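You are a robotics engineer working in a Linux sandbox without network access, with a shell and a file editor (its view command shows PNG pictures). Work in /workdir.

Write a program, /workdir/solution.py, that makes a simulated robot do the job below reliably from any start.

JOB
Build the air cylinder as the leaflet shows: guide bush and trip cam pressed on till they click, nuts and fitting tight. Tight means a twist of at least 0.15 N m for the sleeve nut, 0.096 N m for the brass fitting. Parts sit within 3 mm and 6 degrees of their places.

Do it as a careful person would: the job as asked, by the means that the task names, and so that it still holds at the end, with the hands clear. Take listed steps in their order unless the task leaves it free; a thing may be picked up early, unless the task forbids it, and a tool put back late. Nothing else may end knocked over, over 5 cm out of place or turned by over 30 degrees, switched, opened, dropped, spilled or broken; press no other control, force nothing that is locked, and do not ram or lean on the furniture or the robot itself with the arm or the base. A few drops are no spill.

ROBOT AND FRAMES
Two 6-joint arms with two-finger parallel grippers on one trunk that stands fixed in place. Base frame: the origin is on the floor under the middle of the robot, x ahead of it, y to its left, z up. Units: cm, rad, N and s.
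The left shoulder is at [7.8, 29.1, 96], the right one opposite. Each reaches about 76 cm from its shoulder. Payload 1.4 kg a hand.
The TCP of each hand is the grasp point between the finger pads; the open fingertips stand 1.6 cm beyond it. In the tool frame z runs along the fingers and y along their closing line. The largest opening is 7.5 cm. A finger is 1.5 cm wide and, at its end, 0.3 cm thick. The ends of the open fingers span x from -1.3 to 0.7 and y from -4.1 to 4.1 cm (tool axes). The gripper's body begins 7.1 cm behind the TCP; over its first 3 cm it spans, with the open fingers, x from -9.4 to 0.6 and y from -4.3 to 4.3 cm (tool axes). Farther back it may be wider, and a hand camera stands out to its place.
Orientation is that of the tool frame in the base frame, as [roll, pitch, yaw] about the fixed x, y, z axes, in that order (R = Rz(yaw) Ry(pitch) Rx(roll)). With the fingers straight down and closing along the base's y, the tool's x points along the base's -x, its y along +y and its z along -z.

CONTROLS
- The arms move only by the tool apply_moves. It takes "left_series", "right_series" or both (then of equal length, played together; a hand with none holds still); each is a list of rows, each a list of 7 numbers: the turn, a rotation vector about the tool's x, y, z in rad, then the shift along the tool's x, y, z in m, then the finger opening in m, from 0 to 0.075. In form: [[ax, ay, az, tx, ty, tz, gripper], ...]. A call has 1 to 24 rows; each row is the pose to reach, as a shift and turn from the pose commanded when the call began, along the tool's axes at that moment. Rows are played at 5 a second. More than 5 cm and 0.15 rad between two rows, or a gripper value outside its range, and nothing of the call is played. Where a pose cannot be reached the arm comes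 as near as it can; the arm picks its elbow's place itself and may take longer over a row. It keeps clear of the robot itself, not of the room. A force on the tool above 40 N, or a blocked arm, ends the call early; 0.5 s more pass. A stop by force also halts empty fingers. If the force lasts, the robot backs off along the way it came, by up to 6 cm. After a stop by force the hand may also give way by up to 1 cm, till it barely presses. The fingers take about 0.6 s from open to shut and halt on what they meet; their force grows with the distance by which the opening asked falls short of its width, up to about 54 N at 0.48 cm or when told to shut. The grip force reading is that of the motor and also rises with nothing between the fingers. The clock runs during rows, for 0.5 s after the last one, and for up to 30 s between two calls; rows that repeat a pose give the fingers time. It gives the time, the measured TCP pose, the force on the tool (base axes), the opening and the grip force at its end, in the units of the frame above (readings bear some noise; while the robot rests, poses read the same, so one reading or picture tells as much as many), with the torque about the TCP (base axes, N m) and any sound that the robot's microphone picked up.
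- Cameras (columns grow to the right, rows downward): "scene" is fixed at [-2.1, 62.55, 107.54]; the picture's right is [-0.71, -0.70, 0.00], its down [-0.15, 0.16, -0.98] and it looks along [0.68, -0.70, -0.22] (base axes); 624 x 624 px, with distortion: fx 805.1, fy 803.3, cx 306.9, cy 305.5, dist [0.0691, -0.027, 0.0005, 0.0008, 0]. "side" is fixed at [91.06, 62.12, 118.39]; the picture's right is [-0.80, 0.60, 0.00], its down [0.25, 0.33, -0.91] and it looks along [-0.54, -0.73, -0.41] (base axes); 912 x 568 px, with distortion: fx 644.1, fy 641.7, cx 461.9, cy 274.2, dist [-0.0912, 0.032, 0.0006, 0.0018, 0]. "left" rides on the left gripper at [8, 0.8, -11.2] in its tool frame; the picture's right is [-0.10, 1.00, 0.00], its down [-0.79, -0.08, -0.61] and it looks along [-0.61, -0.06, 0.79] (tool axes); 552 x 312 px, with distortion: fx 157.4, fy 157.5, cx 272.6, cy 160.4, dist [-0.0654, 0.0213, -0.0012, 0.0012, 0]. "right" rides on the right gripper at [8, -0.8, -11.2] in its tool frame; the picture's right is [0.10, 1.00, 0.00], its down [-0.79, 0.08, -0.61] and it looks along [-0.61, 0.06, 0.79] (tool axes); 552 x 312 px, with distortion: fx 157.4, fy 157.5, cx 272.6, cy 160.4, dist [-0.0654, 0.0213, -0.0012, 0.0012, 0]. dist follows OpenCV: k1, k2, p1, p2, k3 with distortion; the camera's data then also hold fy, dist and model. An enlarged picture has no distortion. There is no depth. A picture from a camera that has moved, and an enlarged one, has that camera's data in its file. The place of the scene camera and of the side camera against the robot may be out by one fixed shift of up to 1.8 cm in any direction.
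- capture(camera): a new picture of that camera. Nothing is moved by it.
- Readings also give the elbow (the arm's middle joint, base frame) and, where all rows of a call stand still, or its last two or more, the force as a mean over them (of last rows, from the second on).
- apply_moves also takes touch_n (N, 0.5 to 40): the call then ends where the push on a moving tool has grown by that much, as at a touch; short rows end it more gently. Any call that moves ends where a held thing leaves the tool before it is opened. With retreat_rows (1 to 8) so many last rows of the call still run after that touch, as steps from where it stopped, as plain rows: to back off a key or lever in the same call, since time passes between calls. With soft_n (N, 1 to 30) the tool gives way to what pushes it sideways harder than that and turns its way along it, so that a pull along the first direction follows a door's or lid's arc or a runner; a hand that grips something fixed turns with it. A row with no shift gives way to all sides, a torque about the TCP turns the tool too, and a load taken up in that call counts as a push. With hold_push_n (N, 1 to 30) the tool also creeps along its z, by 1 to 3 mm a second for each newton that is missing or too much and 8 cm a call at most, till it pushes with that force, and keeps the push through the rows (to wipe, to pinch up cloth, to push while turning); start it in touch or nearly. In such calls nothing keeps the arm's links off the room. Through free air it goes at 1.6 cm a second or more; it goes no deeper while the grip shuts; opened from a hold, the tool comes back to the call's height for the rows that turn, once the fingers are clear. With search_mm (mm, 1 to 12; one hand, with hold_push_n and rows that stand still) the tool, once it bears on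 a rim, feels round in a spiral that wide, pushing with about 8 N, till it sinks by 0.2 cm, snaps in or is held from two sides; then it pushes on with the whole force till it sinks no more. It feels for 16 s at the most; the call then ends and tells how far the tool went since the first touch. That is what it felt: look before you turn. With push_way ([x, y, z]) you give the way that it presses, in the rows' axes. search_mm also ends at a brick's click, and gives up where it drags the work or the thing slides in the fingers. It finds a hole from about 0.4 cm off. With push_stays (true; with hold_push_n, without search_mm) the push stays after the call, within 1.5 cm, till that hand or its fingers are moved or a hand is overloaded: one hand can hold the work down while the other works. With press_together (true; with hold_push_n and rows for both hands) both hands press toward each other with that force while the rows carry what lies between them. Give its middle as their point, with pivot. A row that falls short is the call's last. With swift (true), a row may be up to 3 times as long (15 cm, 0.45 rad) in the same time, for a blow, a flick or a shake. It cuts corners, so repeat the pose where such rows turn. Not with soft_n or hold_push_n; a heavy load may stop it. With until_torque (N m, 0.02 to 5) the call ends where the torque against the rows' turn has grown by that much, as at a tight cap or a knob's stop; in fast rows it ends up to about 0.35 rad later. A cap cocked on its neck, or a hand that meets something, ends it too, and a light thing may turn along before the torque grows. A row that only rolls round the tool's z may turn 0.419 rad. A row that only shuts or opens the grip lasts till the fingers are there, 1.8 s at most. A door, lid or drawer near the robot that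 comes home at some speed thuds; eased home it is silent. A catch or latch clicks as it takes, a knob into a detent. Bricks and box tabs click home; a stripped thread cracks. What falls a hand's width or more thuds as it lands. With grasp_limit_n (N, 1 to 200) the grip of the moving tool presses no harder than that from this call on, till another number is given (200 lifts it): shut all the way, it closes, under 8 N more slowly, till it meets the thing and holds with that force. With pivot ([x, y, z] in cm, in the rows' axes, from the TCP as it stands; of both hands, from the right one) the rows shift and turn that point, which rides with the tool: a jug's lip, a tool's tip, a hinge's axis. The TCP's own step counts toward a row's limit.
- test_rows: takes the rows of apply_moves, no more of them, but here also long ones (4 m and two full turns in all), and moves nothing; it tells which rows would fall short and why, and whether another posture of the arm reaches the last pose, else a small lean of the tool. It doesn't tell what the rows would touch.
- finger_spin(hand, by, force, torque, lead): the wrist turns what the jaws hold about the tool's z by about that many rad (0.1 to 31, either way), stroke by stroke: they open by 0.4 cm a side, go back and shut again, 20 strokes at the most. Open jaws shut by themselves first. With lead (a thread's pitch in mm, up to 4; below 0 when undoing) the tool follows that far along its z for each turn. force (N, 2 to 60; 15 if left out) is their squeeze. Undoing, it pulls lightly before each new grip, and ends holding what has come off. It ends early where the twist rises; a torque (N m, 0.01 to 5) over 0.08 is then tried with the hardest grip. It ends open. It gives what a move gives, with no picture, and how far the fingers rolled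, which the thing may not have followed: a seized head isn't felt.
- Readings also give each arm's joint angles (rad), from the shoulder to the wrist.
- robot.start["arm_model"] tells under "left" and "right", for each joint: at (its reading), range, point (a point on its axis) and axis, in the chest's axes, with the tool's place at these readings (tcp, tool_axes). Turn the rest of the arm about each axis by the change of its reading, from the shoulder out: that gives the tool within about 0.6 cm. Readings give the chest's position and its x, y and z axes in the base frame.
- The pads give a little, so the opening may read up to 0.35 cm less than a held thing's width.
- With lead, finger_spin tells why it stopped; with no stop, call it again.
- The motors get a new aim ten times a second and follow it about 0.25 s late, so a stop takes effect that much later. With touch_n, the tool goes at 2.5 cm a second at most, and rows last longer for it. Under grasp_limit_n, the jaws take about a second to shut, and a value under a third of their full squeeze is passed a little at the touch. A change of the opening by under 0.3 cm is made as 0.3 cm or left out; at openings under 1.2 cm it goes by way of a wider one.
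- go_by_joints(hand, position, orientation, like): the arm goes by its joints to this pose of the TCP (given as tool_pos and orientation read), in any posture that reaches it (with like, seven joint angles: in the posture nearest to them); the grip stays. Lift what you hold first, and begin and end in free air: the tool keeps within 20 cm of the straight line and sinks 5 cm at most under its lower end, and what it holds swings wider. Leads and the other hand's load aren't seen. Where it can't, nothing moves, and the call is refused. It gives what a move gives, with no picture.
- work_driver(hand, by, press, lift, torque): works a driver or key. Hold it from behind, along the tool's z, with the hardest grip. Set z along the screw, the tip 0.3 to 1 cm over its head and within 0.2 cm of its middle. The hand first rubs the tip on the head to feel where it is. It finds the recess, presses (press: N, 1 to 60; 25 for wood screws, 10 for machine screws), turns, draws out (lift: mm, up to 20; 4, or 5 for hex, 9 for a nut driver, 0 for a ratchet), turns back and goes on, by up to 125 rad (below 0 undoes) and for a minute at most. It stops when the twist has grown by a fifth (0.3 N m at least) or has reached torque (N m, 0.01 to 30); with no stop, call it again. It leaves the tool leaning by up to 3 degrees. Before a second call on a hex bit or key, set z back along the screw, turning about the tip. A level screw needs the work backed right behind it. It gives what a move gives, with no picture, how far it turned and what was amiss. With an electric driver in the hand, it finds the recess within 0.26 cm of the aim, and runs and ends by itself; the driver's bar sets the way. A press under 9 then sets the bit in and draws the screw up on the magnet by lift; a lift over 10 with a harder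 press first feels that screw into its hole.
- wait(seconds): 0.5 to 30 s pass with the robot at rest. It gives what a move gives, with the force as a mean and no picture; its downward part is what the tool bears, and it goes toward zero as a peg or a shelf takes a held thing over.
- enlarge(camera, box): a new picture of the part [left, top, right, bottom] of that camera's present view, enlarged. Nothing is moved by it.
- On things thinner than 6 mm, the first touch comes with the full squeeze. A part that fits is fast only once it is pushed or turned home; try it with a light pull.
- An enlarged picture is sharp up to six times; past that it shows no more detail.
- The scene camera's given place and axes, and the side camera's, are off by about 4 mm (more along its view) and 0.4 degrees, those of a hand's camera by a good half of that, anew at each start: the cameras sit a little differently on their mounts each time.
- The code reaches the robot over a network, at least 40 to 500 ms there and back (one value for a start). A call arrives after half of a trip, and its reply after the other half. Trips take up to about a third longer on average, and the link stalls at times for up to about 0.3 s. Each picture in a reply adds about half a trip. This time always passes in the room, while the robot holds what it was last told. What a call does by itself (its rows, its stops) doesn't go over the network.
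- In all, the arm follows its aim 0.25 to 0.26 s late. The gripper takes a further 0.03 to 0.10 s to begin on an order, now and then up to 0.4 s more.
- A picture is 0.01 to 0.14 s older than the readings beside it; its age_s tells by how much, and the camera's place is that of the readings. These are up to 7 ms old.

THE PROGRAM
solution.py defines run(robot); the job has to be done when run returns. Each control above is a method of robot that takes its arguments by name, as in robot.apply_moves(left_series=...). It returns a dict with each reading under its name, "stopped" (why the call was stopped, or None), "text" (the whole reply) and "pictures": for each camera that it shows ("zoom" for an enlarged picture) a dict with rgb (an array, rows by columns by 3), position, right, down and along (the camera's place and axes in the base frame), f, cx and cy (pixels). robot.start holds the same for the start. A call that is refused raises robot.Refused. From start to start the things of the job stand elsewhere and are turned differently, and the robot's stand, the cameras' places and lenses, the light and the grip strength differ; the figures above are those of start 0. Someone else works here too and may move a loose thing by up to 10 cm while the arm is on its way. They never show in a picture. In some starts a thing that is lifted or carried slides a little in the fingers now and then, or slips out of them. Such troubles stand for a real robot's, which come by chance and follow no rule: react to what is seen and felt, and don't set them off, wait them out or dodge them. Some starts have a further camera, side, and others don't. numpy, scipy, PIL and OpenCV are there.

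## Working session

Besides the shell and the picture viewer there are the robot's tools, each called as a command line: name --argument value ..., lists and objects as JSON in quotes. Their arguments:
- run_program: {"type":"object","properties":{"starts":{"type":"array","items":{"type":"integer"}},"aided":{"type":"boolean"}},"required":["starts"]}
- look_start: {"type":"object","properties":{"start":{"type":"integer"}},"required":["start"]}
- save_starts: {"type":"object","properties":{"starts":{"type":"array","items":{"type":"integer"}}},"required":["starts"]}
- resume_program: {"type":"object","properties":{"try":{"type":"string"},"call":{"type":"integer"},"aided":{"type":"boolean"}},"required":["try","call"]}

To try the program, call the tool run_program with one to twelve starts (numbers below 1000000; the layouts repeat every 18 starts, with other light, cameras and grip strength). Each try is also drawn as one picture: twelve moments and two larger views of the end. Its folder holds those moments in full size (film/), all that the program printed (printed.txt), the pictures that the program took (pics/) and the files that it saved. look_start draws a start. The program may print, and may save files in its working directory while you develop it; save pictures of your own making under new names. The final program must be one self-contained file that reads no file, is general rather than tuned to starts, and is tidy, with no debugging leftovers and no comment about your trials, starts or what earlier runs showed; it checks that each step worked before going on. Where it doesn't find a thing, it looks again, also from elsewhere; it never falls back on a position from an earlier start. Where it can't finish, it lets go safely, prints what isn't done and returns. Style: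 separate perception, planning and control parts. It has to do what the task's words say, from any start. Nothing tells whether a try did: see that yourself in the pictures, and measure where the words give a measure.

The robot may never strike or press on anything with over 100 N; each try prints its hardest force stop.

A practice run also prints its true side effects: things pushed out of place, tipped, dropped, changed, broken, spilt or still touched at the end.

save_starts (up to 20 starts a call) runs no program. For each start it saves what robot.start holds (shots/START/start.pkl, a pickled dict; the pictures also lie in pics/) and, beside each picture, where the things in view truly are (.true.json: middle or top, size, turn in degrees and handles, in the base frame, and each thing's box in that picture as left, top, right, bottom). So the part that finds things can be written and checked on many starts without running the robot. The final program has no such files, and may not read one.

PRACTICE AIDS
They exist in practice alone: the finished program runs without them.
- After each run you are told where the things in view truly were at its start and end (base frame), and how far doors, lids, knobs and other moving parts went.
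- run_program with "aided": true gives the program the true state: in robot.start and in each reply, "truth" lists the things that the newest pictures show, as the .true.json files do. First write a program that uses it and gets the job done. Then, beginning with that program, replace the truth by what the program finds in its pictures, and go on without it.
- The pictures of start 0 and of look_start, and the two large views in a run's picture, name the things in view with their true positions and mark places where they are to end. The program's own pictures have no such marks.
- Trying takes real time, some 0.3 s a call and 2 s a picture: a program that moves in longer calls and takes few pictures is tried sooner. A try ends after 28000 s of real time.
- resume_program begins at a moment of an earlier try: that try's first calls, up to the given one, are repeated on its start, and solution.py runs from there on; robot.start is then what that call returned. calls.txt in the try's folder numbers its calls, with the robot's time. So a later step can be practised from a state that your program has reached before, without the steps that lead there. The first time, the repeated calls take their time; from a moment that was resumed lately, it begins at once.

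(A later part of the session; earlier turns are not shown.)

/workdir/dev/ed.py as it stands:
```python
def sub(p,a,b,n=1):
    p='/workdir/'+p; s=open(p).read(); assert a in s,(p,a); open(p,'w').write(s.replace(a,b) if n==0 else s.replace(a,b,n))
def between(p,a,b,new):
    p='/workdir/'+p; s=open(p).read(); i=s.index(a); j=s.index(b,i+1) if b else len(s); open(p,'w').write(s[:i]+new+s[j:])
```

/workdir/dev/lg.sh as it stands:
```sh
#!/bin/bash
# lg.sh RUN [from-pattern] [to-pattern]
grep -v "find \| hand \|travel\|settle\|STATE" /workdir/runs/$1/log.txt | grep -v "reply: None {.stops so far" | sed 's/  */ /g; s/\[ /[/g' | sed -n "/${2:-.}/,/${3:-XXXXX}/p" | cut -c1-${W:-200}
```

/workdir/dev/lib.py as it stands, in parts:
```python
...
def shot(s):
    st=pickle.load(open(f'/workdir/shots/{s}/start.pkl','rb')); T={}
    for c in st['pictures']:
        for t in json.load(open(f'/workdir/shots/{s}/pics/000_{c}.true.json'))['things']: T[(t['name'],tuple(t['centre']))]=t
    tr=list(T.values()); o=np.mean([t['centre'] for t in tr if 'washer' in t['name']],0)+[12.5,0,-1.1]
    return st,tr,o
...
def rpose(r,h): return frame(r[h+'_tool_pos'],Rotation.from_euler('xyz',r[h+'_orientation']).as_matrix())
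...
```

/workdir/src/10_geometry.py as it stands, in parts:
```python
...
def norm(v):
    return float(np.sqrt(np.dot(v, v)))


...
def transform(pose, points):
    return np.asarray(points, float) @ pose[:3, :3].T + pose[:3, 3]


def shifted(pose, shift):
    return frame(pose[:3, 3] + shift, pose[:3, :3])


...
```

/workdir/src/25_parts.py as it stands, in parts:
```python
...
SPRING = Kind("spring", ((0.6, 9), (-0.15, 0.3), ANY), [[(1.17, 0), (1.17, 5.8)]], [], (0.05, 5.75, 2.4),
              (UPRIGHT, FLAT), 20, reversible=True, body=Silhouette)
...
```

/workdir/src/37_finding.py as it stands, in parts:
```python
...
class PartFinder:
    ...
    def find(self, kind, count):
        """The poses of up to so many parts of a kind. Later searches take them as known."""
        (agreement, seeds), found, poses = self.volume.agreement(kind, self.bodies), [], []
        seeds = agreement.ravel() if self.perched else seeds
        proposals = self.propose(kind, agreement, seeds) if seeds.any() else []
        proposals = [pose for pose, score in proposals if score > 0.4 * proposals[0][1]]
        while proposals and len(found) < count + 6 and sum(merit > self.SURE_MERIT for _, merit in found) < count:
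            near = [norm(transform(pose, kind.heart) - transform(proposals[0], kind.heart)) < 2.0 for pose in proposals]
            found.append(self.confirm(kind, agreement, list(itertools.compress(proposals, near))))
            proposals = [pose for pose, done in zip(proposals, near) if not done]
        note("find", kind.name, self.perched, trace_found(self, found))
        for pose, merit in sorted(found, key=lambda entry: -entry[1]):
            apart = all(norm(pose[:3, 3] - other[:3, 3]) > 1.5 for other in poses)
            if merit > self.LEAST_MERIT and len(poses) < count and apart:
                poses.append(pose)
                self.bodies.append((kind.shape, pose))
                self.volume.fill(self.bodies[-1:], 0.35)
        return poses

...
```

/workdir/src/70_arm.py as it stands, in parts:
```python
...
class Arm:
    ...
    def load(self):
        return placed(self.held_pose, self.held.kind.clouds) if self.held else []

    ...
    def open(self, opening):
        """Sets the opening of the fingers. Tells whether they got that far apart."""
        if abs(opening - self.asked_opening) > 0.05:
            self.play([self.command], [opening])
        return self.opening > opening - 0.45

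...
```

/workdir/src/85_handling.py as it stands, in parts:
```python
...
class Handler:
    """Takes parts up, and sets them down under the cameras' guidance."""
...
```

View /tmp/a.png

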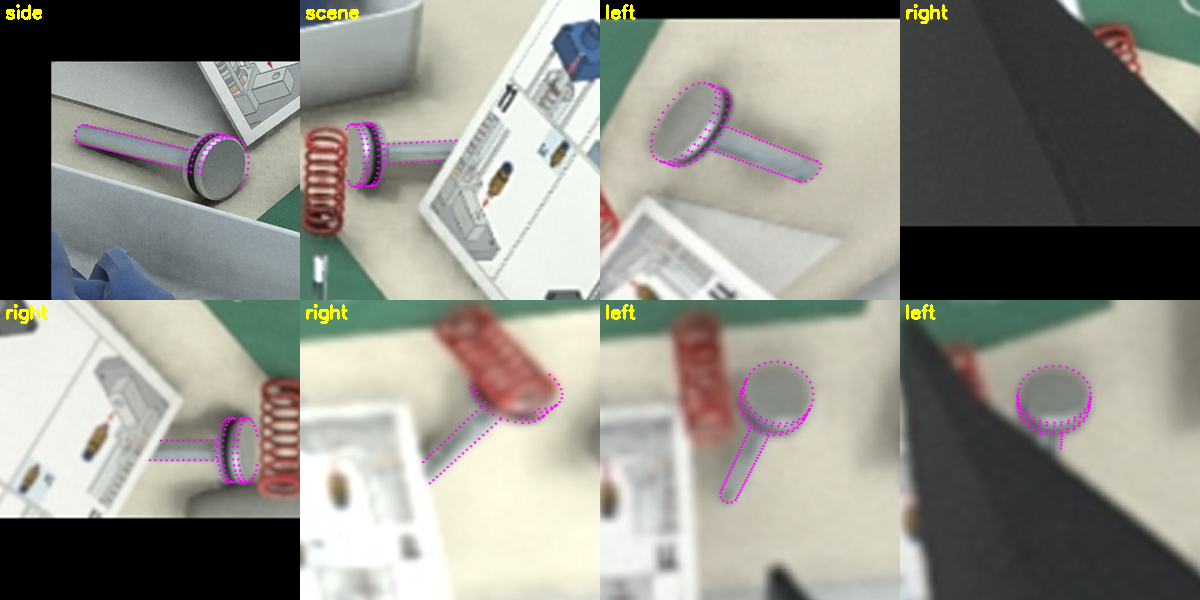

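```bash
cd /workdir && python3 - <<'E'
exec(open('dev/ed.py').read())
sub('src/37_finding.py','len(found) < count + 6 and','len(found) < count + 16 and')
E
export OMP_NUM_THREADS=1 OPENBLAS_NUM_THREADS=1; time python3 dev/findtest.py all 26 25; time python3 dev/findtest.py noside
```

```text
25 40s ring 117 spri 146 cap 102 cam 139 fitt 104 bush 114 nut 99 barr 102 pist 101/19
26 62s ring 108 spri 134 cap 92 cam 138 fitt 95/55 bush 110 nut 93 barr 94 pist 107/53 XXX[(1.07, [22.9, 23.4, 0.5], [1.0, -0.1, -0.1]), (0.53, [21.7, -12.3, 4.4], [0.8, -0.0, 0.6])] TRUE [([22.7, 23.5, 0.5], [1.0, -0.1, -0.1])]
18 30s ring 110 (1.1) spri 144 (1.5) cap 93 (3.0) cam 107 (1.9) fitt 101 (1.5) bush 109 (1.4) nut 91 (5.6) barr 92 (2.4) pist 101 (8.7)
21 32s ring 114 spri 128 cap 105 cam 146 fitt 111 bush 129 nut 106 barr 97 pist 109
22 34s ring 113 spri 151 cap 103 cam 127 fitt 95 bush 63 XXX[(0.63, [3.4, 29.9, 0.4], [-0.0, 0.1, -1.0])] TRUE [([3.4, 29.6, 0.2], [0.0, 0.9, 0.4])] nut 99 barr 99 pist 106/22
19 40s ring 121 spri 138 cap 51/31 XXX[(0.51, [-18.1, 25.5, 3.5], [1.0, -0.2, 0.1]), (0.31, [-19.7, 24.7, 2.5], [-1.0, 0.0, -0.1])] TRUE [([-20.4, 26.0, 1.4], [-0.2, 0.1, 1.0])] cam 123 fitt 93/62 bush 112 nut 99 barr 102 pist 109
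23 33s ring 119 spri 147 cap 107 cam 146 fitt 105 bush 120 nut 102/56 barr 112 pist 112
20 29s ring 110 spri 144 cap 92 cam 142 fitt 95 bush 136 nut 101 barr 93 pist 112/17
27 27s ring 112 spri 143 cap 102 cam 135 fitt 95 bush 107 nut 98 barr 100 pist 108
24 31s ring 118 spri 112 cap 99 cam 132 fitt 88/57 bush 105 nut 89 barr 113 pist 111
28 31s ring 112 spri 142 cap 104 cam 134 fitt 112 bush 131 nut 108 barr 98 pist 110
25 37s ring 109 spri 147 cap 102 cam 139 fitt 105/49 bush 114 nut 100 barr 104 pist 100/19
29 35s ring 103 spri 137 cap 89 cam 135 fitt 97/56 bush 115 nut 98 barr 89 pist 105
26 51s ring 109 spri 139 cap 93 cam 137 fitt 95/57 bush 113 nut 92 barr 91 pist 103/44 XXX[(1.03, [22.9, 23.4, 0.5], [1.0, -0.1, -0.1]), (0.44, [22.8, -11.4, 3.7], [0.8, 0.2, 0.5])] TRUE [([22.7, 23.5, 0.5], [1.0, -0.1, -0.1])]
30 36s ring 107 spri 153 cap 96 cam 102 fitt 90/44 bush 110 nut 96 barr 106/30 pist 104
33 31s ring 111 spri 139 cap 87 cam 136 fitt 90 bush 93 nut 98 barr 88 pist 102
31 33s ring 112 spri 150 cap 94 cam 137 fitt 101/71 bush 89 nut 97 barr 100 pist 102
34 46s ring 121 spri 137 cap 98 cam 142 fitt 95 bush 101/28 nut 99 barr 98 pist 103
32 51s ring 114 spri 140 cap 99 cam 133 fitt 107/54 bush 110 nut 93 barr 118 pist 107
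35 50s ring 113 spri 136 cap 105 cam 142 fitt 97 bush 127 nut 101 barr 105 pist 105
real	1m3.823s
user	1m38.978s
sys	0m4.564s

real	5m50.765s
user	10m14.238s
sys	0m38.704s
```

```bash
cd /workdir && export OMP_NUM_THREADS=1 OPENBLAS_NUM_THREADS=1; for d in shots/*; do ls $d/pics | grep -c "side.png" | tr '\n' ' '; done; echo; ls shots | tr '\n' ' '; time python3 dev/mock.py 0.0 2 12 13 6
```

```text
1 1 1 1 1 1 1 1 1 1 1 1 1 1 1 1 1 1 1 1 1 1 1 1 1 1 1 1 1 1 1 1 
0 1 10 100 100001 1003 11 12 12345 13 14 15 16 17 2 250000 257 3 333337 4 4711 5 500003 54321 6 7 777777 8 9 900001 9999 999999 2 152s sim 1737s calls 1341 surveys 1 ok [] hits {342: -0.2, 375: -0.18} ['lodged', 'lodged', 'lodged'] 
    The cylinder is built. 
12 168s sim 1818s calls 1363 surveys 1 ok [] hits {} [] 
    The cylinder is built. 
13 99s sim 1794s calls 1320 surveys 1 ok [] hits {279: -0.16} [] 
    The cylinder is built. 
6 108s sim 1760s calls 1283 surveys 1 ok [] hits {338: -0.63, 339: -0.24, 394: -0.25, 1155: -0.5, 1156: -0.47, 1173: -0.16} [] 
    The cylinder is built. 
real	4m38.395s
user	8m26.379s
sys	0m5.982s
```

```bash
cd /workdir && grep -B7 -A2 HIT /tmp/mock/6.txt | grep -v "hand " | cut -c1-220 | head -70
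```

```text
 289 #324 misfit guide bush 0.17 IN
 294 #325 travel left 2 q [ 0.198 -0.4    1.1    1.2   -0.    -0.   ] lag [ 0. -0. -0.  0. -0.  0.]
 299 #327 travel right 2 q [ 0.49   0.86   0.652  1.107 -0.015 -0.026] lag [ 0.  0.  0. -0.  0. -0.]
 300 #332 lying guide bush merit 0.85 [ 0.001  0.02   0.067 -0.01  -0.006  0.007] 
 304 #334 settle right [-0.042  0.077  0.07 ]
 306 #335 settle right [-0.009  0.017 -0.063]
 309 #337 HIT 6 [('room0', 0, -0.22), ('front cap', 0, -0.25), ('front cap', 1, -0.23)] [-2.42  -1.362 14.621] None
 310 #337 HIT 8 [('room0', 0, -0.24), ('front cap', 0, -0.63), ('front cap', 1, -0.33)] [-2.78  -1.559 14.241] None
 310 #337 HIT 9 [('room0', 0, -0.24), ('front cap', 0, -0.63), ('front cap', 1, -0.33)] [-2.78  -1.559 14.241] None
 310 #338 bear 14 F [0, 0, 0] T [0, 0, 0] at [-2.782 -1.555 14.242] 1  
 311 #338 HIT 0 [('room0', 0, -0.24)] [-2.373 -1.336 14.716] None
 311 #338 HIT 2 [('guide bush', 0, -0.21), ('guide bush', 1, -0.21)] [-1.559 -0.889 15.665] None
 312 #338 HIT 4 [('guide bush', 0, -0.19), ('guide bush', 1, -0.19)] [-0.746 -0.442 16.615] None
 317 #347 lying guide bush merit 0.85 [ 0.009 -0.03   0.036  0.003  0.002  0.001] 
--
 353 #386 STEP 8 put in a washer
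 353 #386 misfit washer 58.82 
 353 #386 PLAN washer 3.2 [r t40 l-40 r2 c1.2 at [-12.5  -2.6   1.1]] [r t40 l-40 r4 c1.8 at [ 2.2 -2.2 14. ]]
 357 #387 travel left 2 q [ 0.198 -0.4    1.1    1.2   -0.    -0.   ] lag [ 0. -0. -0.  0. -0.  0.]
 365 #389 travel right 3 q [ 0.927  0.762  1.858  0.425  0.691 -1.719] lag [ 0. -0. -0. -0.  0.  0.]
 365 #393 lying washer merit 0.85 [-0.032 -0.005 -0.027  0.    -0.009 -0.012] 
 367 #393 HIT 5 [('room5', 2, -0.25)] [-13.106  -2.317   2.161] None
 367 #394 settle right [-0.043  0.063  0.07 ]
 369 #395 settle right [-0.004  0.006 -0.063]
--
1549 #1144 lying trip cam merit 0.85 [-0.044 -0.037 -0.021 -0.001  0.008  0.003] 
1549 #1144 misfit trip cam 0.19 IN
1550 #1145 travel right 2 q [0.528 0.717 0.948 0.883 0.151 0.219] lag [ 0. -0.  0.  0. -0. -0.]
1551 #1150 lying trip cam merit 0.85 [ 0.084  0.128  0.051 -0.001 -0.012 -0.001] 
1553 #1151 settle right [-0.033  0.06   0.07 ]
1555 #1152 settle right [-0.016  0.029 -0.063]
1559 #1154 HIT 6 [('sleeve nut', 0, -0.42)] [-2.897 -1.059 16.943] None
1559 #1154 HIT 8 [('sleeve nut', 0, -0.5)] [-3.309 -1.261 16.519] None
1559 #1154 HIT 9 [('sleeve nut', 0, -0.5)] [-3.309 -1.261 16.519] None
1560 #1155 bear 14 F [0, 0, 0] T [0, 0, 0] at [-3.226 -1.41  16.515] 2  
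1560 #1155 HIT 0 [('sleeve nut', 0, -0.42)] [-2.912 -1.068 16.979] None
1561 #1155 HIT 2 [('trip cam', 0, -0.26), ('trip cam', 1, -0.31)] [-2.118 -0.683 17.898] None
1561 #1155 HIT 4 [('trip cam', 0, -0.47), ('trip cam', 1, -0.43)] [-1.324 -0.298 18.818] None
1566 #1164 lying trip cam merit 0.85 [ 0.015  0.071 -0.001  0.003  0.002 -0.001] 
1566 #1164 STEP 24 screw on a brass fitting
1566 #1164 misfit brass fitting 34.15 
1566 #1164 PLAN brass fitting 4.0 [l t15 l-90 r2 c0.0 at [-7.9  0.1  1.1]] [l t0 l-90 r2 c0.1 at [-5.5 18.   0.9]]
1570 #1165 travel right 2 q [-0.198 -0.4    1.1    1.2   -0.    -0.   ] lag [ 0. -0. -0.  0.  0. -0.]
1578 #1168 travel left 3 q [-0.799  0.928  1.255  0.703 -0.062  1.418] lag [-0.  0. -0.  0.  0. -0.]
1578 #1172 lying brass fitting merit 0.85 [ 0.029  0.031  0.005 -0.013  0.004  0.003] 
1580 #1172 HIT 5 [('room5', 0, -0.16)] [-7.948  0.541  1.892] None
1580 #1173 settle left [0.06  0.073 0.07 ]
1582 #1174 grip width 1.75 of 1.80 force 0
```

```bash
cd /workdir && python3 - <<'E'
exec(open('dev/lib.py').read())
print({s:shot(s)[2][:2].round().tolist() for s in range(18)})
E
cat > dev/e15.py <<'E'


_plain_trace_call, _plain_note, _SETBACKS, _plain_run, _plain_centre = trace_call, note, [0], run, Handler.centre
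_INJECT = dict(lodge=0)


def note(*words):
    _plain_note(*words)
    _SETBACKS[0] += words[0] == "SETBACK"


def trace_call(*a):
    _plain_trace_call(*a)
    if _time.time() - _T0 > 9000 or _SETBACKS[0] > 9:
        raise RuntimeError("dev stop")


def _centre(self, arm, goal, place):
    if place.kind is SPRING and _INJECT["lodge"]:
        _INJECT["lodge"] -= 1
        note("INJECT lodge")
        goal = shifted(goal, (0.2, 0.2, 0))
    _plain_centre(self, arm, goal, place)


Handler.centre = _centre


def run(robot):
    o = np.mean([t['centre'] for t in robot.start["truth"] if 'washer' in t['name']], 0) + [12.5, 0, -1.1]
    key = (round(o[0]), round(o[1]))
    _INJECT["lodge"] = int(key in LODGE)
    if key in NOSIDE:
        robot.start["pictures"].pop("side", None)
    note("INJECT", key, _INJECT, list(robot.start["pictures"]))
    _plain_run(robot)
E
```

```text
{0: [59.0, 1.0], 1: [39.0, -4.0], 2: [54.0, 6.0], 3: [39.0, -4.0], 4: [49.0, 1.0], 5: [39.0, -14.0], 6: [54.0, -4.0], 7: [44.0, -9.0], 8: [49.0, -14.0], 9: [49.0, -4.0], 10: [44.0, -4.0], 11: [54.0, -4.0], 12: [54.0, 1.0], 13: [59.0, -14.0], 14: [44.0, -14.0], 15: [44.0, 1.0], 16: [54.0, 1.0], 17: [44.0, -14.0]}
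```

```bash
cd /workdir && cat >> dev/e15.py <<'E'


LODGE, NOSIDE = {(59, -14), (44, 1), (49, -4)}, {(54, 6), (44, -14), (49, -14)}
E
for r in 4 1 7; do echo "=== $r"; W=175 dev/lg.sh 023_start$r | grep -v "check \| turn " | grep -B5 SETBACK; done
```

```text
=== 4
 116 48 #56 room (array([-49.308, -0.646, -74.722]), 0.6, 1126) (array([2.967, 32.94 , 0.052]), 0.74, 426) (array([17.995, -2.468, 0.201]), 0.7, 1098)
 266 48 #56 STEP 1 put in a buffer ring
 267 48 #56 misfit buffer ring 105.85 
 296 48 #56 PLAN buffer ring 9.7 [r t22 l-22 r8 c0.0 at [-19.1 18.3 0.5]] [r t22 l-22 r2 c1.1 at [0. -6.2 3.6]]
 324 88 #63 lying buffer ring merit 1.08 [0.01 -0.008 0.008 -0.005 -0.001 -0. ] | at [-19.09 18.31 0.5 ] tilt 0.4 | true [-19.1 18.3 0.5] tilt 0
 328 95 #66 SETBACK the fingers met something on their way down
--
1996 979 #646 grip width 2.07 of 2.20 force 55.3
2012 988 #648 grip width 2.07 of 2.20 force 55.6
2027 996 #650 grip width 2.09 of 2.20 force 54.5
2044 1004 #652 reply: None {'heard': 'thud'}
2044 1004 #652 grip width 0.51 of 2.20 force 54.9
2050 1009 #656 SETBACK the fingers did not close on the sleeve nut
2051 1009 #656 STROKE [l t40 l40 r4 c0.1 at [2.2 -2.2 15.5]] 0.85 -0.85
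2063 1019 #662 lying sleeve nut merit 0.24 [0.331 -0.003 -0.22 0.031 0.083 0. ] | at [2.53 -2.2 15.29] tilt 5.1 | true [2.2 2.2 15.2] tilt 0
2072 1024 #668 lying sleeve nut merit 0.44 [0.808 0.509 -0.383 0.049 0.496 0. ] | at [3.01 -1.69 15.13] tilt 28.6 | true [2.2 2.2 15.2] tilt 0
2072 1024 #668 SETBACK the sleeve nut is not where it should be
--
5064 2246 #1337 reply: stopped in row 2 (right hand): the torque grew by the amount asked; the commanded pose is now the measured one {}
5068 2248 #1338 grip width 1.65 of 1.80 force 55.2
5081 2254 #1340 grip width 1.63 of 1.80 force 55.0
5084 2255 #1341 reply: stopped in row 2 (right hand): the torque grew by the amount asked; the commanded pose is now the measured one {}
5088 2257 #1342 grip width 1.67 of 1.80 force 55.5
5099 2265 #1347 SETBACK the brass fitting does not get tight
=== 1
2022 980 #558 lying sleeve nut merit 1.03 [0.019 -0.013 0. -0.001 -0.002 -0. ] | at [2.22 -2.21 15.15] tilt 0.1 | true [2.2 -2.2 15.2] tilt 0
2022 980 #558 STEP 13 screw on a sleeve nut
2023 980 #558 misfit sleeve nut 67.40 
2027 980 #558 PLAN sleeve nut 5.0 [l t15 l-172 r16 c0.7 at [-21.3 2.5 0.2]] [l t0 l176 r4 c0.1 at [2. 24. 1.1]]
2039 991 #564 lying sleeve nut merit 1.05 [-0.014 0.009 -0.018 -0.021 -0.003 0.005] | at [-21.36 2.48 0.22] tilt 88.6 | true [-21.3 2.4 0.3] tilt 90
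2044 998 #567 SETBACK the fingers met something on their way down
=== 7
 467 155 #109 STEP 2 put in a barrel
 467 155 #109 misfit barrel 85.15 
 473 155 #109 PLAN barrel 2.7 [r t29 l30 r4 c0.0 at [-6.9 24.6 4.1]] [r t29 l30 r10 c2.6 at [0. 0. 10.3]]
 484 167 #115 lying barrel merit 0.15 [0.139 0.057 -0.258 0.014 -0.05 0. ] | at [-6.75 24.66 3.89] tilt 176.8 | true [0.5 24. 4.2] tilt 0
 491 171 #121 lying barrel merit 0.22 [-0.317 -0.561 0.718 0.453 -0.273 0.002] | at [-7.21 24.04 4.86] tilt 149.6 | true [0.5 24. 4.2] tilt 0
 491 171 #121 SETBACK the barrel is not where it should be
--
 624 267 #209 misfit piston 79.03 
 624 267 #209 PLAN piston 0.1 [l t8 l40 r4 c0.0 at [-15.4 32. 5.4]] [l t40 l40 r12 c0.1 at [0. 0. 10.4]]
 663 278 #216 lying piston merit 0.86 [-0.023 -0.016 0.019 -0.003 -0.002 0.002] | at [-15.46 32.02 5.45] tilt 31.5 | true [-15.4 32. 5.4] tilt 31
 684 285 #219 grip width 1.15 of 1.16 force 23.8
 710 290 #221 reply: stopped in row 16 (left hand): the held thing left the tool; the commanded pose is now the measured one {'heard': 'thud'}
 719 292 #222 SETBACK the piston slipped out of the fingers
--
1320 630 #491 STEP 9 put in a washer
1320 630 #491 misfit washer 49.20 
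1337 630 #491 PLAN washer 2.4 [r t9 l-10 r2 c1.1 at [-12.5 7.8 1.1]] [r t9 l-10 r4 c1.1 at [-2.2 2.2 14. ]]
1354 649 #497 lying washer merit 0.46 [-0.241 -0.195 0.073 -0.001 -0.007 0. ] | at [-12.74 7.6 1.17] tilt 0.4 | true [-13.2 8.1 0.8] tilt 113
1360 649 #501 lying washer merit 0.57 [0.218 -0.058 -1.062 -0.076 0.254 -0. ] | at [-12.28 7.74 0.04] tilt 15.2 | true [-13.2 8.1 0.8] tilt 113
1360 649 #501 SETBACK the washer is not where it should be
```

```bash
cd /workdir && W=230 dev/lg.sh 023_start4 "STEP 12 " "STEP 13 " | grep -v "check " | head -48; echo; W=230 dev/lg.sh 023_start4 "STEP 24 " | grep -v "reply\|grip w" | tail -32
```

```text
1742 857 #561 STEP 12 screw on a sleeve nut
1742 857 #561 misfit sleeve nut 63.67 
1746 857 #561 PLAN sleeve nut 3.7 [r t11 l100 r2 c0.0 at [4.9 -16.2 1.1]] [r t10 l100 r2 c0.1 at [-16. -22.5 1.1]]
1761 873 #568 lying sleeve nut merit 0.69 [0.021 -0.016 -0.028 -0.004 0.033 -0.006] | at [4.91 -16.25 1.03] tilt 90.6 | true [4.9 -16.2 1.1] tilt 90
1770 881 #571 grip width 2.11 of 2.20 force 16.0
1783 887 #577 held sleeve nut merit 0.68 n 448 [0.135 -0.019 -0.007 0.002 -0.004 0.013] | at [-15.79 -22.62 3.53] tilt 89.5 | true [-15.8 -22.6 3.5] tilt 89
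1797 895 #586 lying sleeve nut merit 0.73 [0.226 0.177 -0.117 -0.017 -0.009 0.01 ] | at [-15.74 -22.32 1.05] tilt 90.7 | true [-15.8 -22.3 1.1] tilt 90
1797 895 #586 misfit sleeve nut 63.76 
1798 895 #586 PLAN sleeve nut 0.5 [r t20 l70 r2 c0.0 at [-11.9 -11.4 1. ]] [r t70 l70 r2 c0.3 at [2.2 -2.2 15.7]]
1811 904 #592 lying sleeve nut merit 0.79 [0.024 -0.027 0.023 -0.002 -0.001 -0.003] | at [-11.83 -11.45 1.06] tilt 90.0 | true [-11.8 -11.5 1.1] tilt 90
1820 912 #595 grip width 2.11 of 2.20 force 16.1
1840 920 #602 held sleeve nut merit 0.75 n 613 [0.132 0.002 -0.043 -0.004 -0.038 0.009] | at [2.41 -2.49 17.68] tilt 2.4 | true [2.4 -2.5 17.7] tilt 1
1865 932 #613 held sleeve nut merit 0.86 n 559 [0.012 -0.014 0.016 0. 0.044 -0.001] | at [2.19 -2.13 15.99] tilt 1.2 | true [2.2 -2.1 16. ] tilt 1
1865 932 #613 insert 0 miss [-0.005 0.037 0.291] stirred False caught False F [0.5, -1.3, 3.1]
1907 941 #621 held sleeve nut merit 0.87 n 557 [0.012 0.017 -0.026 0.001 0.032 -0.004] | at [2.23 -2.14 15.97] tilt 1.5 | true [2.2 -2.1 16. ] tilt 1
1907 941 #621 insert 1 miss [0.04 0.023 0.271] stirred True caught False F [-0.6, -2.0, 2.7]
1949 951 #629 held sleeve nut merit 0.88 n 534 [-0.005 -0.01 -0.031 -0.003 -0.009 0.009] | at [2.22 -2.23 15.63] tilt 0.5 | true [2.2 -2.2 15.7] tilt 0
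1949 951 #629 insert 2 miss [0.002 -0.034 -0.066] stirred True caught True F [1.1, -2.1, 2.1]
1963 955 #635 lying sleeve nut merit 0.82 [0.024 -0.021 -0.049 -0.009 -0.004 -0.001] | at [2.22 -2.22 15.65] tilt 0.6 | true [2.2 -2.2 15.7] tilt 0
1963 955 #635 misfit sleeve nut 0.11 IN
1964 955 #635 STROKE [r t40 l40 r4 c0.6 at [2.2 -2.2 15.7]] 0.98 -1.37
1973 963 #640 lying sleeve nut merit 0.99 [0.013 0.048 0.009 0.016 -0.001 -0. ] | at [2.24 -2.17 15.66] tilt 0.5 | true [2.2 -2.2 15.7] tilt 0
1983 971 #644 grip width 2.15 of 2.20 force 16.6
1988 976 #645 turn 2.35 total 2.4 height 0.55 limit 0.12 False off [0.017 -0.016 -0.186] F [-1.5, -1.7, -1.3] T [0.02, -0.04, -0.01] | true [2.2 -2.5 16.4] yaw 103.0 tilt 1 
1996 979 #646 grip width 2.07 of 2.20 force 55.3
2003 984 #647 turn 2.36 total 4.7 height 0.51 limit 0.12 False off [0.088 -0.014 -0.208] F [-2.4, -3.8, -1.8] T [0.03, 0.0, 0.02] | true [2.2 -2.5 16.5] yaw -31.0 tilt 2 
2012 988 #648 grip width 2.07 of 2.20 force 55.6
2019 992 #649 turn 2.36 total 7.1 height 0.48 limit 0.12 False off [-0.099 -0.076 -0.171] F [-1.4, -1.3, -1.3] T [-0.01, 0.03, 0.06] | true [2.2 -2.4 16.6] yaw -171.0 tilt 1 
2027 996 #650 grip width 2.09 of 2.20 force 54.5
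2034 1000 #651 turn 2.36 total 9.4 height 0.44 limit 0.12 False off [-0.013 -0.158 -0.246] F [-2.6, -2.0, -0.4] T [0.0, -0.05, 0.0] | true [2.2 -2.5 16.6] yaw 60.0 tilt 1 
2044 1004 #652 reply: None {'heard': 'thud'}
2044 1004 #652 grip width 0.51 of 2.20 force 54.9
2050 1009 #656 SETBACK the fingers did not close on the sleeve nut
2051 1009 #656 STROKE [l t40 l40 r4 c0.1 at [2.2 -2.2 15.5]] 0.85 -0.85
2063 1019 #662 lying sleeve nut merit 0.24 [0.331 -0.003 -0.22 0.031 0.083 0. ] | at [2.53 -2.2 15.29] tilt 5.1 | true [2.2 2.2 15.2] tilt 0
2072 1024 #668 lying sleeve nut merit 0.44 [0.808 0.509 -0.383 0.049 0.496 0. ] | at [3.01 -1.69 15.13] tilt 28.6 | true [2.2 2.2 15.2] tilt 0
2072 1024 #668 SETBACK the sleeve nut is not where it should be
2145 1067 #722 misfit sleeve nut 67.36 
2152 1067 #722 PLAN sleeve nut 4.4 [r t25 l110 r2 c0.3 at [14.6 -14.3 0.5]] [r t20 l110 r2 c0.1 at [-4. -24. 1.1]]
2167 1091 #728 lying sleeve nut merit 0.70 [0.024 -0.037 -0. 0.01 0.013 0.02 ] | at [14.64 -14.36 0.25] tilt 89.6 | true [14.6 -14.4 0.3] tilt 90
2176 1104 #735 grip width 2.13 of 2.20 force 16.9
2188 1112 #742 held sleeve nut merit 0.88 n 523 [-0.226 0.004 -0.015 0.004 0.027 0.009] | at [-3.89 -23.47 3.31] tilt 91.8 | true [-3.9 -23.4 3.3] tilt 90
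2199 1120 #751 lying sleeve nut merit 0.82 [-0.405 0.029 0.025 0.007 0. -0. ] | at [-4.44 -23.98 1.09] tilt 90.4 | true [-4.4 -23.9 1.1] tilt 90
2199 1120 #751 misfit sleeve nut 63.73 
2200 1120 #751 PLAN sleeve nut 0.5 [r t20 l-70 r2 c0.0 at [-15.8 -5.3 1. ]] [r t70 l-70 r4 c0.2 at [2.2 -2.2 15.7]]
2208 1126 #756 lying sleeve nut merit 0.71 [-0.009 0.008 0.064 0.007 -0.005 -0.004] | at [-15.78 -5.27 1.11] tilt 90.7 | true [-15.8 -5.3 1.1] tilt 90
2215 1135 #760 grip width 2.13 of 2.20 force 16.2
2234 1144 #767 held sleeve nut merit 0.69 n 541 [-0.038 0.019 -0.063 -0.001 -0.006 -0.003] | at [1.87 -2.25 20.01] tilt 0.7 | true [1.9 -2.3 20. ] tilt 1

4871 2185 #1307 turn 1.32 total 8.6 height 0.16 limit 0.21 False off [0.079 -0.181 -0.028] F [15.9, 10.0, -14.2] T [0.24, -0.04, -0.02] | true [-0.2 -6.6 4.3] yaw 100.0 tilt 0 
4884 2189 #1309 turn 0.12 total 8.7 height 0.16 limit 0.21 True off [-0.419 0.054 -0.371] F [0.4, 0.9, 3.8] T [-0.23, 0.02, -0.02] | true [-0.2 -6.6 4.3] yaw 97.0 tilt 0 
4897 2193 #1311 turn 0.80 total 9.5 height 0.15 limit 0.21 False off [-0.219 -0.206 -0.144] F [2.6, 2.6, -2.0] T [-0.01, 0.04, 0.03] | true [-0.2 -6.6 4.3] yaw 50.0 tilt 0 
4910 2197 #1313 turn 0.04 total 9.5 height 0.15 limit 0.21 True off [-0.343 0.033 -0.269] F [-2.4, -0.2, 0.3] T [-0.07, -0.05, 0.0] | true [-0.2 -6.6 4.3] yaw 49.0 tilt 0 
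4924 2201 #1315 turn 0.80 total 10.3 height 0.14 limit 0.21 False off [-0.26 -0.19 -0.071] F [4.4, 2.3, -3.8] T [-0.01, 0.11, 0.0] | true [-0.2 -6.6 4.3] yaw 3.0 tilt 0 
4936 2205 #1317 turn 0.08 total 10.4 height 0.13 limit 0.21 True off [-0.279 -0.185 -0.273] F [-0.2, 0.7, 1.8] T [-0.21, -0.14, -0.02] | true [-0.2 -6.6 4.3] yaw 0.0 tilt 0 
4950 2209 #1319 turn 0.80 total 11.2 height 0.12 limit 0.21 False off [-0.247 -0.195 -0.153] F [0.5, -1.4, 0.8] T [-0.15, 0.12, 0.01] | true [-0.2 -6.6 4.3] yaw -46.0 tilt 0 
4963 2213 #1321 turn 0.12 total 11.3 height 0.12 limit 0.21 True off [-0.343 -0.104 -0.296] F [0.7, 0.4, 2.5] T [-0.21, 0.04, 0.0] | true [-0.2 -6.6 4.3] yaw -53.0 tilt 0 
4979 2218 #1323 turn 0.81 total 12.1 height 0.11 limit 0.21 False off [-0.245 -0.204 -0.097] F [10.4, 7.1, -7.4] T [-0.07, 0.28, 0.03] | true [-0.2 -6.6 4.3] yaw -103.0 tilt 0 
4992 2222 #1325 turn 0.07 total 12.2 height 0.11 limit 0.21 True off [-0.422 0.11 -0.246] F [-0.8, 1.0, 0.6] T [-0.12, -0.03, -0.04] | true [-0.2 -6.6 4.3] yaw -104.0 tilt 0 
5006 2226 #1327 turn 0.80 total 13.0 height 0.09 limit 0.21 False off [-0.276 -0.157 -0.098] F [1.4, -1.5, -2.0] T [0.3, -0.15, -0.01] | true [-0.2 -6.6 4.2] yaw -150.0 tilt 0 
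5020 2230 #1329 turn 0.04 total 13.0 height 0.09 limit 0.21 True off [-0.257 -0.054 -0.148] F [2.2, 0.8, 0.7] T [-0.06, 0.07, 0.0] | true [-0.2 -6.6 4.2] yaw -151.0 tilt 0 
5034 2234 #1331 turn 0.80 total 13.8 height 0.08 limit 0.21 False off [-0.172 -0.104 -0.046] F [-0.3, 0.2, 0.6] T [0.14, -0.03, 0.05] | true [-0.2 -6.6 4.2] yaw 164.0 tilt 0 
5045 2238 #1333 turn 0.08 total 13.9 height 0.08 limit 0.21 True off [-0.432 0.123 -0.223] F [-0.3, 1.5, 3.1] T [-0.17, 0.02, -0.01] | true [-0.2 -6.6 4.2] yaw 162.0 tilt 0 
5055 2242 #1335 turn 0.81 total 14.7 height 0.07 limit 0.21 False off [-0.11 -0.141 -0.061] F [6.6, 3.8, -5.0] T [0.08, 0.07, 0.03] | true [-0.2 -6.6 4.2] yaw 115.0 tilt 0 
5064 2246 #1337 turn 0.04 total 14.8 height 0.06 limit 0.21 True off [-0.317 -0.043 -0.189] F [-1.4, -0.1, 2.9] T [-0.23, -0.09, -0.01] | true [-0.2 -6.6 4.2] yaw 113.0 tilt 0 
5075 2251 #1339 turn 0.80 total 15.6 height 0.05 limit 0.21 False off [-0.122 -0.147 -0.067] F [7.1, 3.8, -5.3] T [-0.09, 0.14, 0.06] | true [-0.2 -6.6 4.2] yaw 68.0 tilt 0 
5084 2255 #1341 turn 0.04 total 15.6 height 0.05 limit 0.21 True off [-0.24 -0.07 -0.17] F [-1.4, 0.8, 1.4] T [-0.24, -0.08, 0.0] | true [-0.1 -6.6 4.2] yaw 66.0 tilt 0 
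5094 2259 #1343 turn 0.80 total 16.4 height 0.04 limit 0.21 False off [-0.224 -0.136 -0.003] F [2.2, -0.2, -2.9] T [-0.03, -0.03, 0.05] | true [-0.1 -6.6 4.2] yaw 20.0 tilt 0 
5099 2265 #1347 SETBACK the brass fitting does not get tight
5101 2265 #1347 STROKE [r t29 l-30 r4 c0.6 at [0. -6.4 4.3]] 0.33 -0.33
5112 2273 #1353 lying brass fitting merit 0.54 [-0.052 -0.057 0.056 -0.044 -0.007 -0. ] | at [-0.05 -6.46 4.25] tilt 2.6 | true [-0.1 -6.6 4.2] tilt 0
5120 2279 #1359 lying brass fitting merit 0.80 [0.008 -0.039 0.046 -0.004 -0.033 -0.001] | at [0.01 -6.44 4.23] tilt 1.9 | true [-0.1 -6.6 4.2] tilt 0
5127 2286 #1365 lying brass fitting merit 0.70 [0.013 -0.122 -0.076 -0.014 -0.004 -0. ] | at [0.02 -6.56 4.16] tilt 2.4 | true [-0.1 -6.6 4.2] tilt 0
5140 2297 #1371 turn 0.65 total 0.7 height 0.00 limit 0.21 False off [-0.047 0.049 0.036] F [2.8, 0.2, 3.2] T [-0.3, 0.1, 0.02] | true [-0.1 -6.6 4.2] yaw -16.0 tilt 0 
5149 2302 #1373 turn 0.64 total 1.3 height 0.00 limit 0.21 False off [-0.007 0.026 0.048] F [3.5, 1.2, 0.6] T [-0.21, 0.17, 0.06] | true [-0.1 -6.6 4.2] yaw -53.0 tilt 0 
5160 2306 #1375 turn 0.64 total 1.9 height 0.00 limit 0.21 False off [-0.077 0.002 0.008] F [2.6, -0.1, 4.3] T [-0.32, 0.12, 0.02] | true [-0.1 -6.6 4.2] yaw -88.0 tilt 0 
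5172 2310 #1377 turn 0.64 total 2.6 height 0.00 limit 0.21 False off [-0.068 0.313 0.008] F [1.6, 1.5, 0.3] T [-0.02, 0.01, 0.15] | true [-0.1 -6.6 4.2] yaw -124.0 tilt 0 
5180 2314 #1379 turn 0.22 total 2.8 height 0.00 limit 0.21 True off [-0.394 0.223 -0.16 ] F [3.3, 0.9, 5.2] T [-0.25, 0.02, -0.03] | true [-0.2 -6.6 4.2] yaw -129.0 tilt 0 
5188 2318 #1381 turn 0.11 total 2.9 height 0.00 limit 0.21 True off [-0.305 0.106 -0.114] F [-1.4, 0.3, 2.8] T [-0.16, -0.19, -0.07] | true [-0.2 -6.6 4.2] yaw -128.0 tilt 0 
5201 2322 #1389 lying brass fitting merit 0.64 [0.09 0.015 0.019 0.057 -0.128 -0. ] | at [0.09 -6.39 4.17] tilt 8.1 | true [-0.2 -6.6 4.2] tilt 0
5201 2322 #1389 STEP 25 take the hands clear
```

```bash
cd /workdir && sed 's/  */ /g' runs/023_start4/trace.txt | awk '$1>=57 && $1<=67' | cut -c1-330; echo; sed 's/  */ /g' runs/023_start1/trace.txt | awk '$1>=559 && $1<=568' | cut -c1-330; W=200 dev/lg.sh 023_start7 "STEP 8 " "STEP 9 "
```

```text
57 81.0 apply_moves right 1 [0. 0. 0. 0. 0. 0. 4.6] {} pos [29.55, -34.86, 131.12] F [0.2, -0.2, -0.2] T [0.04, 0.04, 0.0] w 4.6 0.0 None {}
58 86.2 apply_moves right 22 [-1.059 0.118 -2.149 28.831 45.208 14.291 4.6 ] {} pos [43.03, 8.77, 99.14] F [-1.0, -1.2, 0.0] T [-0.03, -0.01, 0.07] w 4.6 0.1 None {}
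59 88.2 apply_moves right 7 [ -0.138 -0.003 -0.801 -19.939 8.072 8.745 4.6 ] {} pos [28.96, 20.39, 84.8] F [0.4, 3.7, -0.1] T [-0.04, 0.02, 0.0] w 4.6 0.0 None {}
64 90.1 apply_moves right 1 [ 0.011 -0.003 0.003 -0.057 -0.2 -0.534 4.6 ] {} pos [28.79, 20.65, 85.03] F [0.7, 4.0, -0.1] T [0.0, -0.03, -0.01] w 4.6 0.0 None {}
65 93.3 apply_moves right 16 [-0. -0. -0. -2.844 0.384 7.011 4.6 ] {'touch_n': 15} pos [28.78, 20.69, 79.77] F [-0.5, -1.1, 0.3] T [0.0, 0.04, -0.01] w 4.6 0.1 None {'right hand out of reach, approached as far as the arm can': "row 13 (row 13: the arm would meet the robot's body; short by 0.8 cm and 0.0 rad)"}
66 95.1 apply_moves right 6 [ 0. 0. 0. 1.997 -0.273 -4.914 4.6 ] {} pos [28.86, 20.57, 84.73] F [0.7, 1.7, -0.2] T [0.02, 0.02, 0.05] w 4.6 0.1 None {}
67 116.2 apply_moves right 22 [-0.223 -0.398 2.617 -0.478 1.675 2.375 4.6 ] {} pos [29.1, 19.04, 82.48] F [1.2, 3.5, -0.6] T [-0.05, 0.02, 0.05] w 4.6 0.1 None {}

559 987.8 apply_moves left 1 [0. 0. 0. 0. 0. 0. 4.4] {} pos [40.98, -6.13, 96.67] F [1.1, -0.5, 0.3] T [-0.01, -0.02, 0.01] w 4.38 0.1 None {}
560 991.4 apply_moves left 14 [ -0.119 0.928 -0.677 19.856 -8.137 -10.909 4.4 ] {} pos [18.06, -1.44, 91.86] F [-0.4, 0.6, -0.4] T [0.0, -0.01, -0.05] w 4.38 0.0 None {}
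565 994.0 apply_moves left 1 [ 0.021 0.003 -0.003 0.205 -0.229 0.202 4.4 ] {} pos [17.73, -1.75, 91.63] F [0.0, 0.1, 0.6] T [0.02, -0.02, -0.02] w 4.38 0.0 None {}
566 996.7 apply_moves left 22 [ 0.001 -0.001 -0. -2.581 0.301 10.387 4.4 ] {'touch_n': 15} pos [17.72, -1.88, 87.41] F [1.6, 0.6, 0.3] T [-0.02, -0.03, 0.04] w 4.38 0.0 None {'left hand out of reach, approached as far as the arm can': "row 10 (row 10: the arm would meet the robot's body; short by 0.5 cm and 0.0 rad)"}
567 998.5 apply_moves left 5 [-0. 0. 0. 1.049 -0.112 -4.199 4.4 ] {} pos [17.75, -1.77, 91.49] F [0.0, 0.3, -1.6] T [-0.03, -0.01, 0.0] w 4.38 0.0 None {}
568 1006.8 apply_moves left 19 [ -0.076 -1.493 -0.055 -5.827 33.418 -43.348 4.4 ] {} pos [29.81, 34.99, 130.88] F [0.4, -0.9, -1.0] T [-0.04, -0.03, 0.0] w 4.38 0.0 None {}
1258 590 #461 STEP 8 put in a washer
1258 590 #461 misfit washer 58.82 
1270 590 #461 PLAN washer 2.5 [r t10 l10 r2 c1.1 at [-12.5 -2.6 1.1]] [r t10 l10 r4 c1.3 at [2.2 -2.2 14. ]]
1287 608 #468 lying washer merit 1.17 [0.002 -0.002 -0.04 0. -0.003 0. ] | at [-12.5 -2.6 1.06] tilt 0.2 | true [-12.5 -2.6 1.1] tilt 0
1292 614 #471 grip width 1.53 of 1.60 force 12.9
1305 621 #477 held washer merit 0.99 n 166 [-0.053 -0. -0.023 -0.001 0.062 0. ] | at [2.2 -2.32 17.89] tilt 3.7 | true [2.2 -2.3 17.9] tilt 1
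1313 627 #485 held washer merit 1.11 n 83 [-0.161 0.009 0.279 0.002 -0.098 -0.001] | at [2.38 -2.22 13.78] tilt 2.0 | true [2.1 -2.2 14. ] tilt 1
1313 627 #485 insert 0 miss [0.184 -0.019 -0.223] stirred False caught True F [1.4, 0.0, 1.4]
1320 630 #491 lying washer merit 1.32 [-0.043 0.006 -0.044 -0.007 -0.014 0. ] | at [2.16 -2.19 13.36] tilt 0.9 | true [2.2 -2.2 13.4] tilt 0
1320 630 #491 misfit washer 0.17 IN
1320 630 #491 STEP 9 put in a washer
```

```bash
cd /workdir && cat > dev/tr.py <<'E'
"""tr.py RUN first last NAME: truth of a thing and tool pose per call"""
exec(open('/workdir/dev/lib.py').read())
run,a,b,name=sys.argv[1],int(sys.argv[2]),int(sys.argv[3]),sys.argv[4]; near=np.array(eval(sys.argv[5])) if len(sys.argv)>5 else None
o=shot(int(run.split('start')[1])%18)[2]; f=open(f'/workdir/runs/{run}/replies.pkl','rb')
while True:
    try: n,c,args,r,cmd=pickle.load(f)
    except EOFError: break
    if a<=n<=b:
        T=[t for t in r.get('truth',[]) if name in t['name']]
        if near is not None and T: T=[min(T,key=lambda t:norm(t['centre']-o-near))]
        if c in('capture','enlarge') and not os.environ.get('ALL'): continue
        h='left' if 'left_series' in args or args.get('camera')=='left' else 'right'
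        P=rpose(r,h); print(n,c[:5],h[0],len(args.get(h+'_series',[])),{k:v for k,v in args.items() if 'series' not in k},'tool',(P[:3,3]-o).round(2),'w',r[h+'_grip_width'],'F',r[h+'_wrist_force'],'T',r[h+'_torque'],(r['stopped'] or '')[:40],r.get('heard',''),[((t['centre']-o).round(2).tolist(),t['yaw'],t['tilt']) for t in T])
E
python3 dev/tr.py 023_start4 625 648 nut "(2.2,-2.2,16)" | cut -c1-260
```

```text
625 apply r 1 {'touch_n': 15} tool [ 1.65 -2.83 18.09] w 2.13 F [1.1, -2.1, 2.1] T [-0.04, 0.06, -0.04]   [([2.2, -2.2, 15.7], -122.0, 0)]
630 apply r 1 {} tool [ 1.57 -2.71 18.06] w 3.63 F [1.1, 0.2, 0.2] T [0.04, 0.02, 0.0]   [([2.2, -2.2, 15.7], -122.0, 0)]
631 apply r 3 {} tool [ 1.76 -2.63 20.39] w 3.63 F [0.2, -1.0, -1.0] T [0.03, -0.02, 0.01]   [([2.2, -2.2, 15.7], -122.0, 0)]
636 apply r 14 {} tool [ 1.42 -1.73 22.89] w 3.63 F [1.3, 1.5, 0.6] T [-0.01, 0.03, -0.05]   [([2.2, -2.2, 15.7], -122.0, 0)]
641 apply r 1 {} tool [ 1.69 -1.86 22.72] w 3.63 F [-0.1, 0.8, 1.0] T [-0.01, -0.03, 0.01]   [([2.2, -2.2, 15.7], -122.0, 0)]
642 apply r 9 {'touch_n': 15} tool [ 1.58 -1.93 18.66] w 3.63 F [0.1, -0.4, 0.6] T [0.01, 0.04, -0.03]   [([2.2, -2.2, 15.7], -122.0, 0)]
643 apply r 4 {} tool [ 1.56 -1.88 18.61] w 3.63 F [0.1, 0.1, 0.7] T [-0.05, 0.02, 0.0]   [([2.2, -2.2, 15.7], -122.0, 0)]
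644 apply r 8 {'grasp_limit_n': 20, 'swift': True} tool [ 2.4  -2.2  18.02] w 2.15 F [3.4, 1.7, 1.1] T [-0.03, 0.0, -0.07]   [([2.0, -2.2, 16.4], -122.0, 0)]
645 apply r 18 {'until_torque': 0.12} tool [ 1.38 -0.99 17.76] w 2.15 F [-1.5, -1.7, -1.3] T [0.02, -0.04, -0.01]   [([2.2, -2.5, 16.4], 103.0, 1)]
646 apply r 14 {'grasp_limit_n': 200, 'swift': True} tool [ 2.65 -2.07 17.89] w 2.07 F [-1.9, -0.3, -1.3] T [0.03, -0.01, -0.01]   [([2.1, -2.3, 16.3], 105.0, 0)]
647 apply r 18 {'until_torque': 0.12} tool [ 1.45 -0.99 17.7 ] w 2.07 F [-2.4, -3.8, -1.8] T [0.03, 0.0, 0.02]   [([2.2, -2.5, 16.5], -31.0, 2)]
648 apply r 14 {'grasp_limit_n': 200, 'swift': True} tool [ 2.78 -2.05 17.87] w 2.07 F [-2.8, 0.0, -1.2] T [-0.02, -0.05, -0.03]   [([2.2, -2.2, 16.0], -36.0, 0)]
```

```bash
cd /workdir && cat > /tmp/p6.py <<'E'
exec(open('/workdir/dev/lib.py').read())
for run in ('020_start5','020_start10','023_start4','023_start1','023_start7'):
    o=shot(int(run.split('start')[1])%18)[2]; f=open(f'/workdir/runs/{run}/replies.pkl','rb'); L=[]
    while True:
        try: L.append(pickle.load(f))
        except Exception: break
    L=[l for l in L if l[1]=='apply_moves']
    for i,(n,c,args,r,cmd) in enumerate(L):
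        if args.get('swift') and args.get('grasp_limit_n')==20:
            h='left' if 'left_series' in args else 'right'; P=rpose(r,h); out=[]
            for k in (i-1,i,i+1,i+2,i+3):
                T=[t for t in L[k][3].get('truth',[]) if 'nut' in t['name'] or 'fitting' in t['name']]
                tip=transform(P,(0,0,1))-o
                t=min(T,key=lambda t:norm((t['centre']-o-tip)*[1,1,.3])); out.append((t['centre']-o).round(1).tolist())
            d=[(rpose(L[k][3],h)-L[k][4][h])[:3,3].round(2).tolist() for k in (i-1,i,i+1)]
            print(run,n,h[0],len(args[h+'_series']),out,'cmd(prev)',[round(float(rpose(L[k][3],h)[2,3]-o[2]),2) for k in (i-1,i,i+1,i+2)], 'dt %.1f'%(r['time_s']-L[i-1][3]['time_s']))
E
python3 /tmp/p6.py | cut -c1-220; sed 's/  */ /g' runs/023_start4/trace.txt | awk '$1>=642 && $1<=646' | cut -c1-330
```

```text
642 967.1 apply_moves right 9 [-0. 0. 0. 2.803 0.041 2.954 3.6 ] {'touch_n': 15} pos [50.68, -0.93, 93.46] F [0.1, -0.4, 0.6] T [0.01, 0.04, -0.03] w 3.63 0.1 None {}
643 968.5 apply_moves right 4 [-0. -0. 0. -0.099 0.015 0.013 3.6 ] {} pos [50.66, -0.88, 93.41] F [0.1, 0.1, 0.7] T [-0.05, 0.02, 0.0] w 3.63 0.1 None {}
644 971.3 apply_moves right 8 [-0.624 -0.01 -0.744 0.114 -0.596 0.457 0. ] {'grasp_limit_n': 20, 'swift': True} pos [51.5, -1.2, 92.82] F [3.4, 1.7, 1.1] T [-0.03, 0.0, -0.07] w 2.15 16.6 None {}
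645 975.5 apply_moves right 18 [ 1.5 0.033 1.819 -0.768 0.662 1.031 0. ] {'until_torque': 0.12} pos [50.48, 0.01, 92.56] F [-1.5, -1.7, -1.3] T [0.02, -0.04, -0.01] w 2.15 16.1 None {}
646 979.4 apply_moves right 14 [-1.5 -0.033 -1.819 -1.214 -0.422 0.647 0. ] {'grasp_limit_n': 200, 'swift': True} pos [51.75, -1.07, 92.69] F [-1.9, -0.3, -1.3] T [0.03, -0.01, -0.01] w 2.07 55.3 None {}Traceback (most recent call last):
  File "/tmp/p6.py", line 3, in <module>
    o=shot(int(run.split('start')[1])%18)[2]; f=open(f'/workdir/runs/{run}/replies.pkl','rb'); L=[]
                                                ~~~~^^^^^^^^^^^^^^^^^^^^^^^^^^^^^^^^^^^^^^^^^
FileNotFoundError: [Errno 2] No such file or directory: '/workdir/runs/020_start5/replies.pkl'
```

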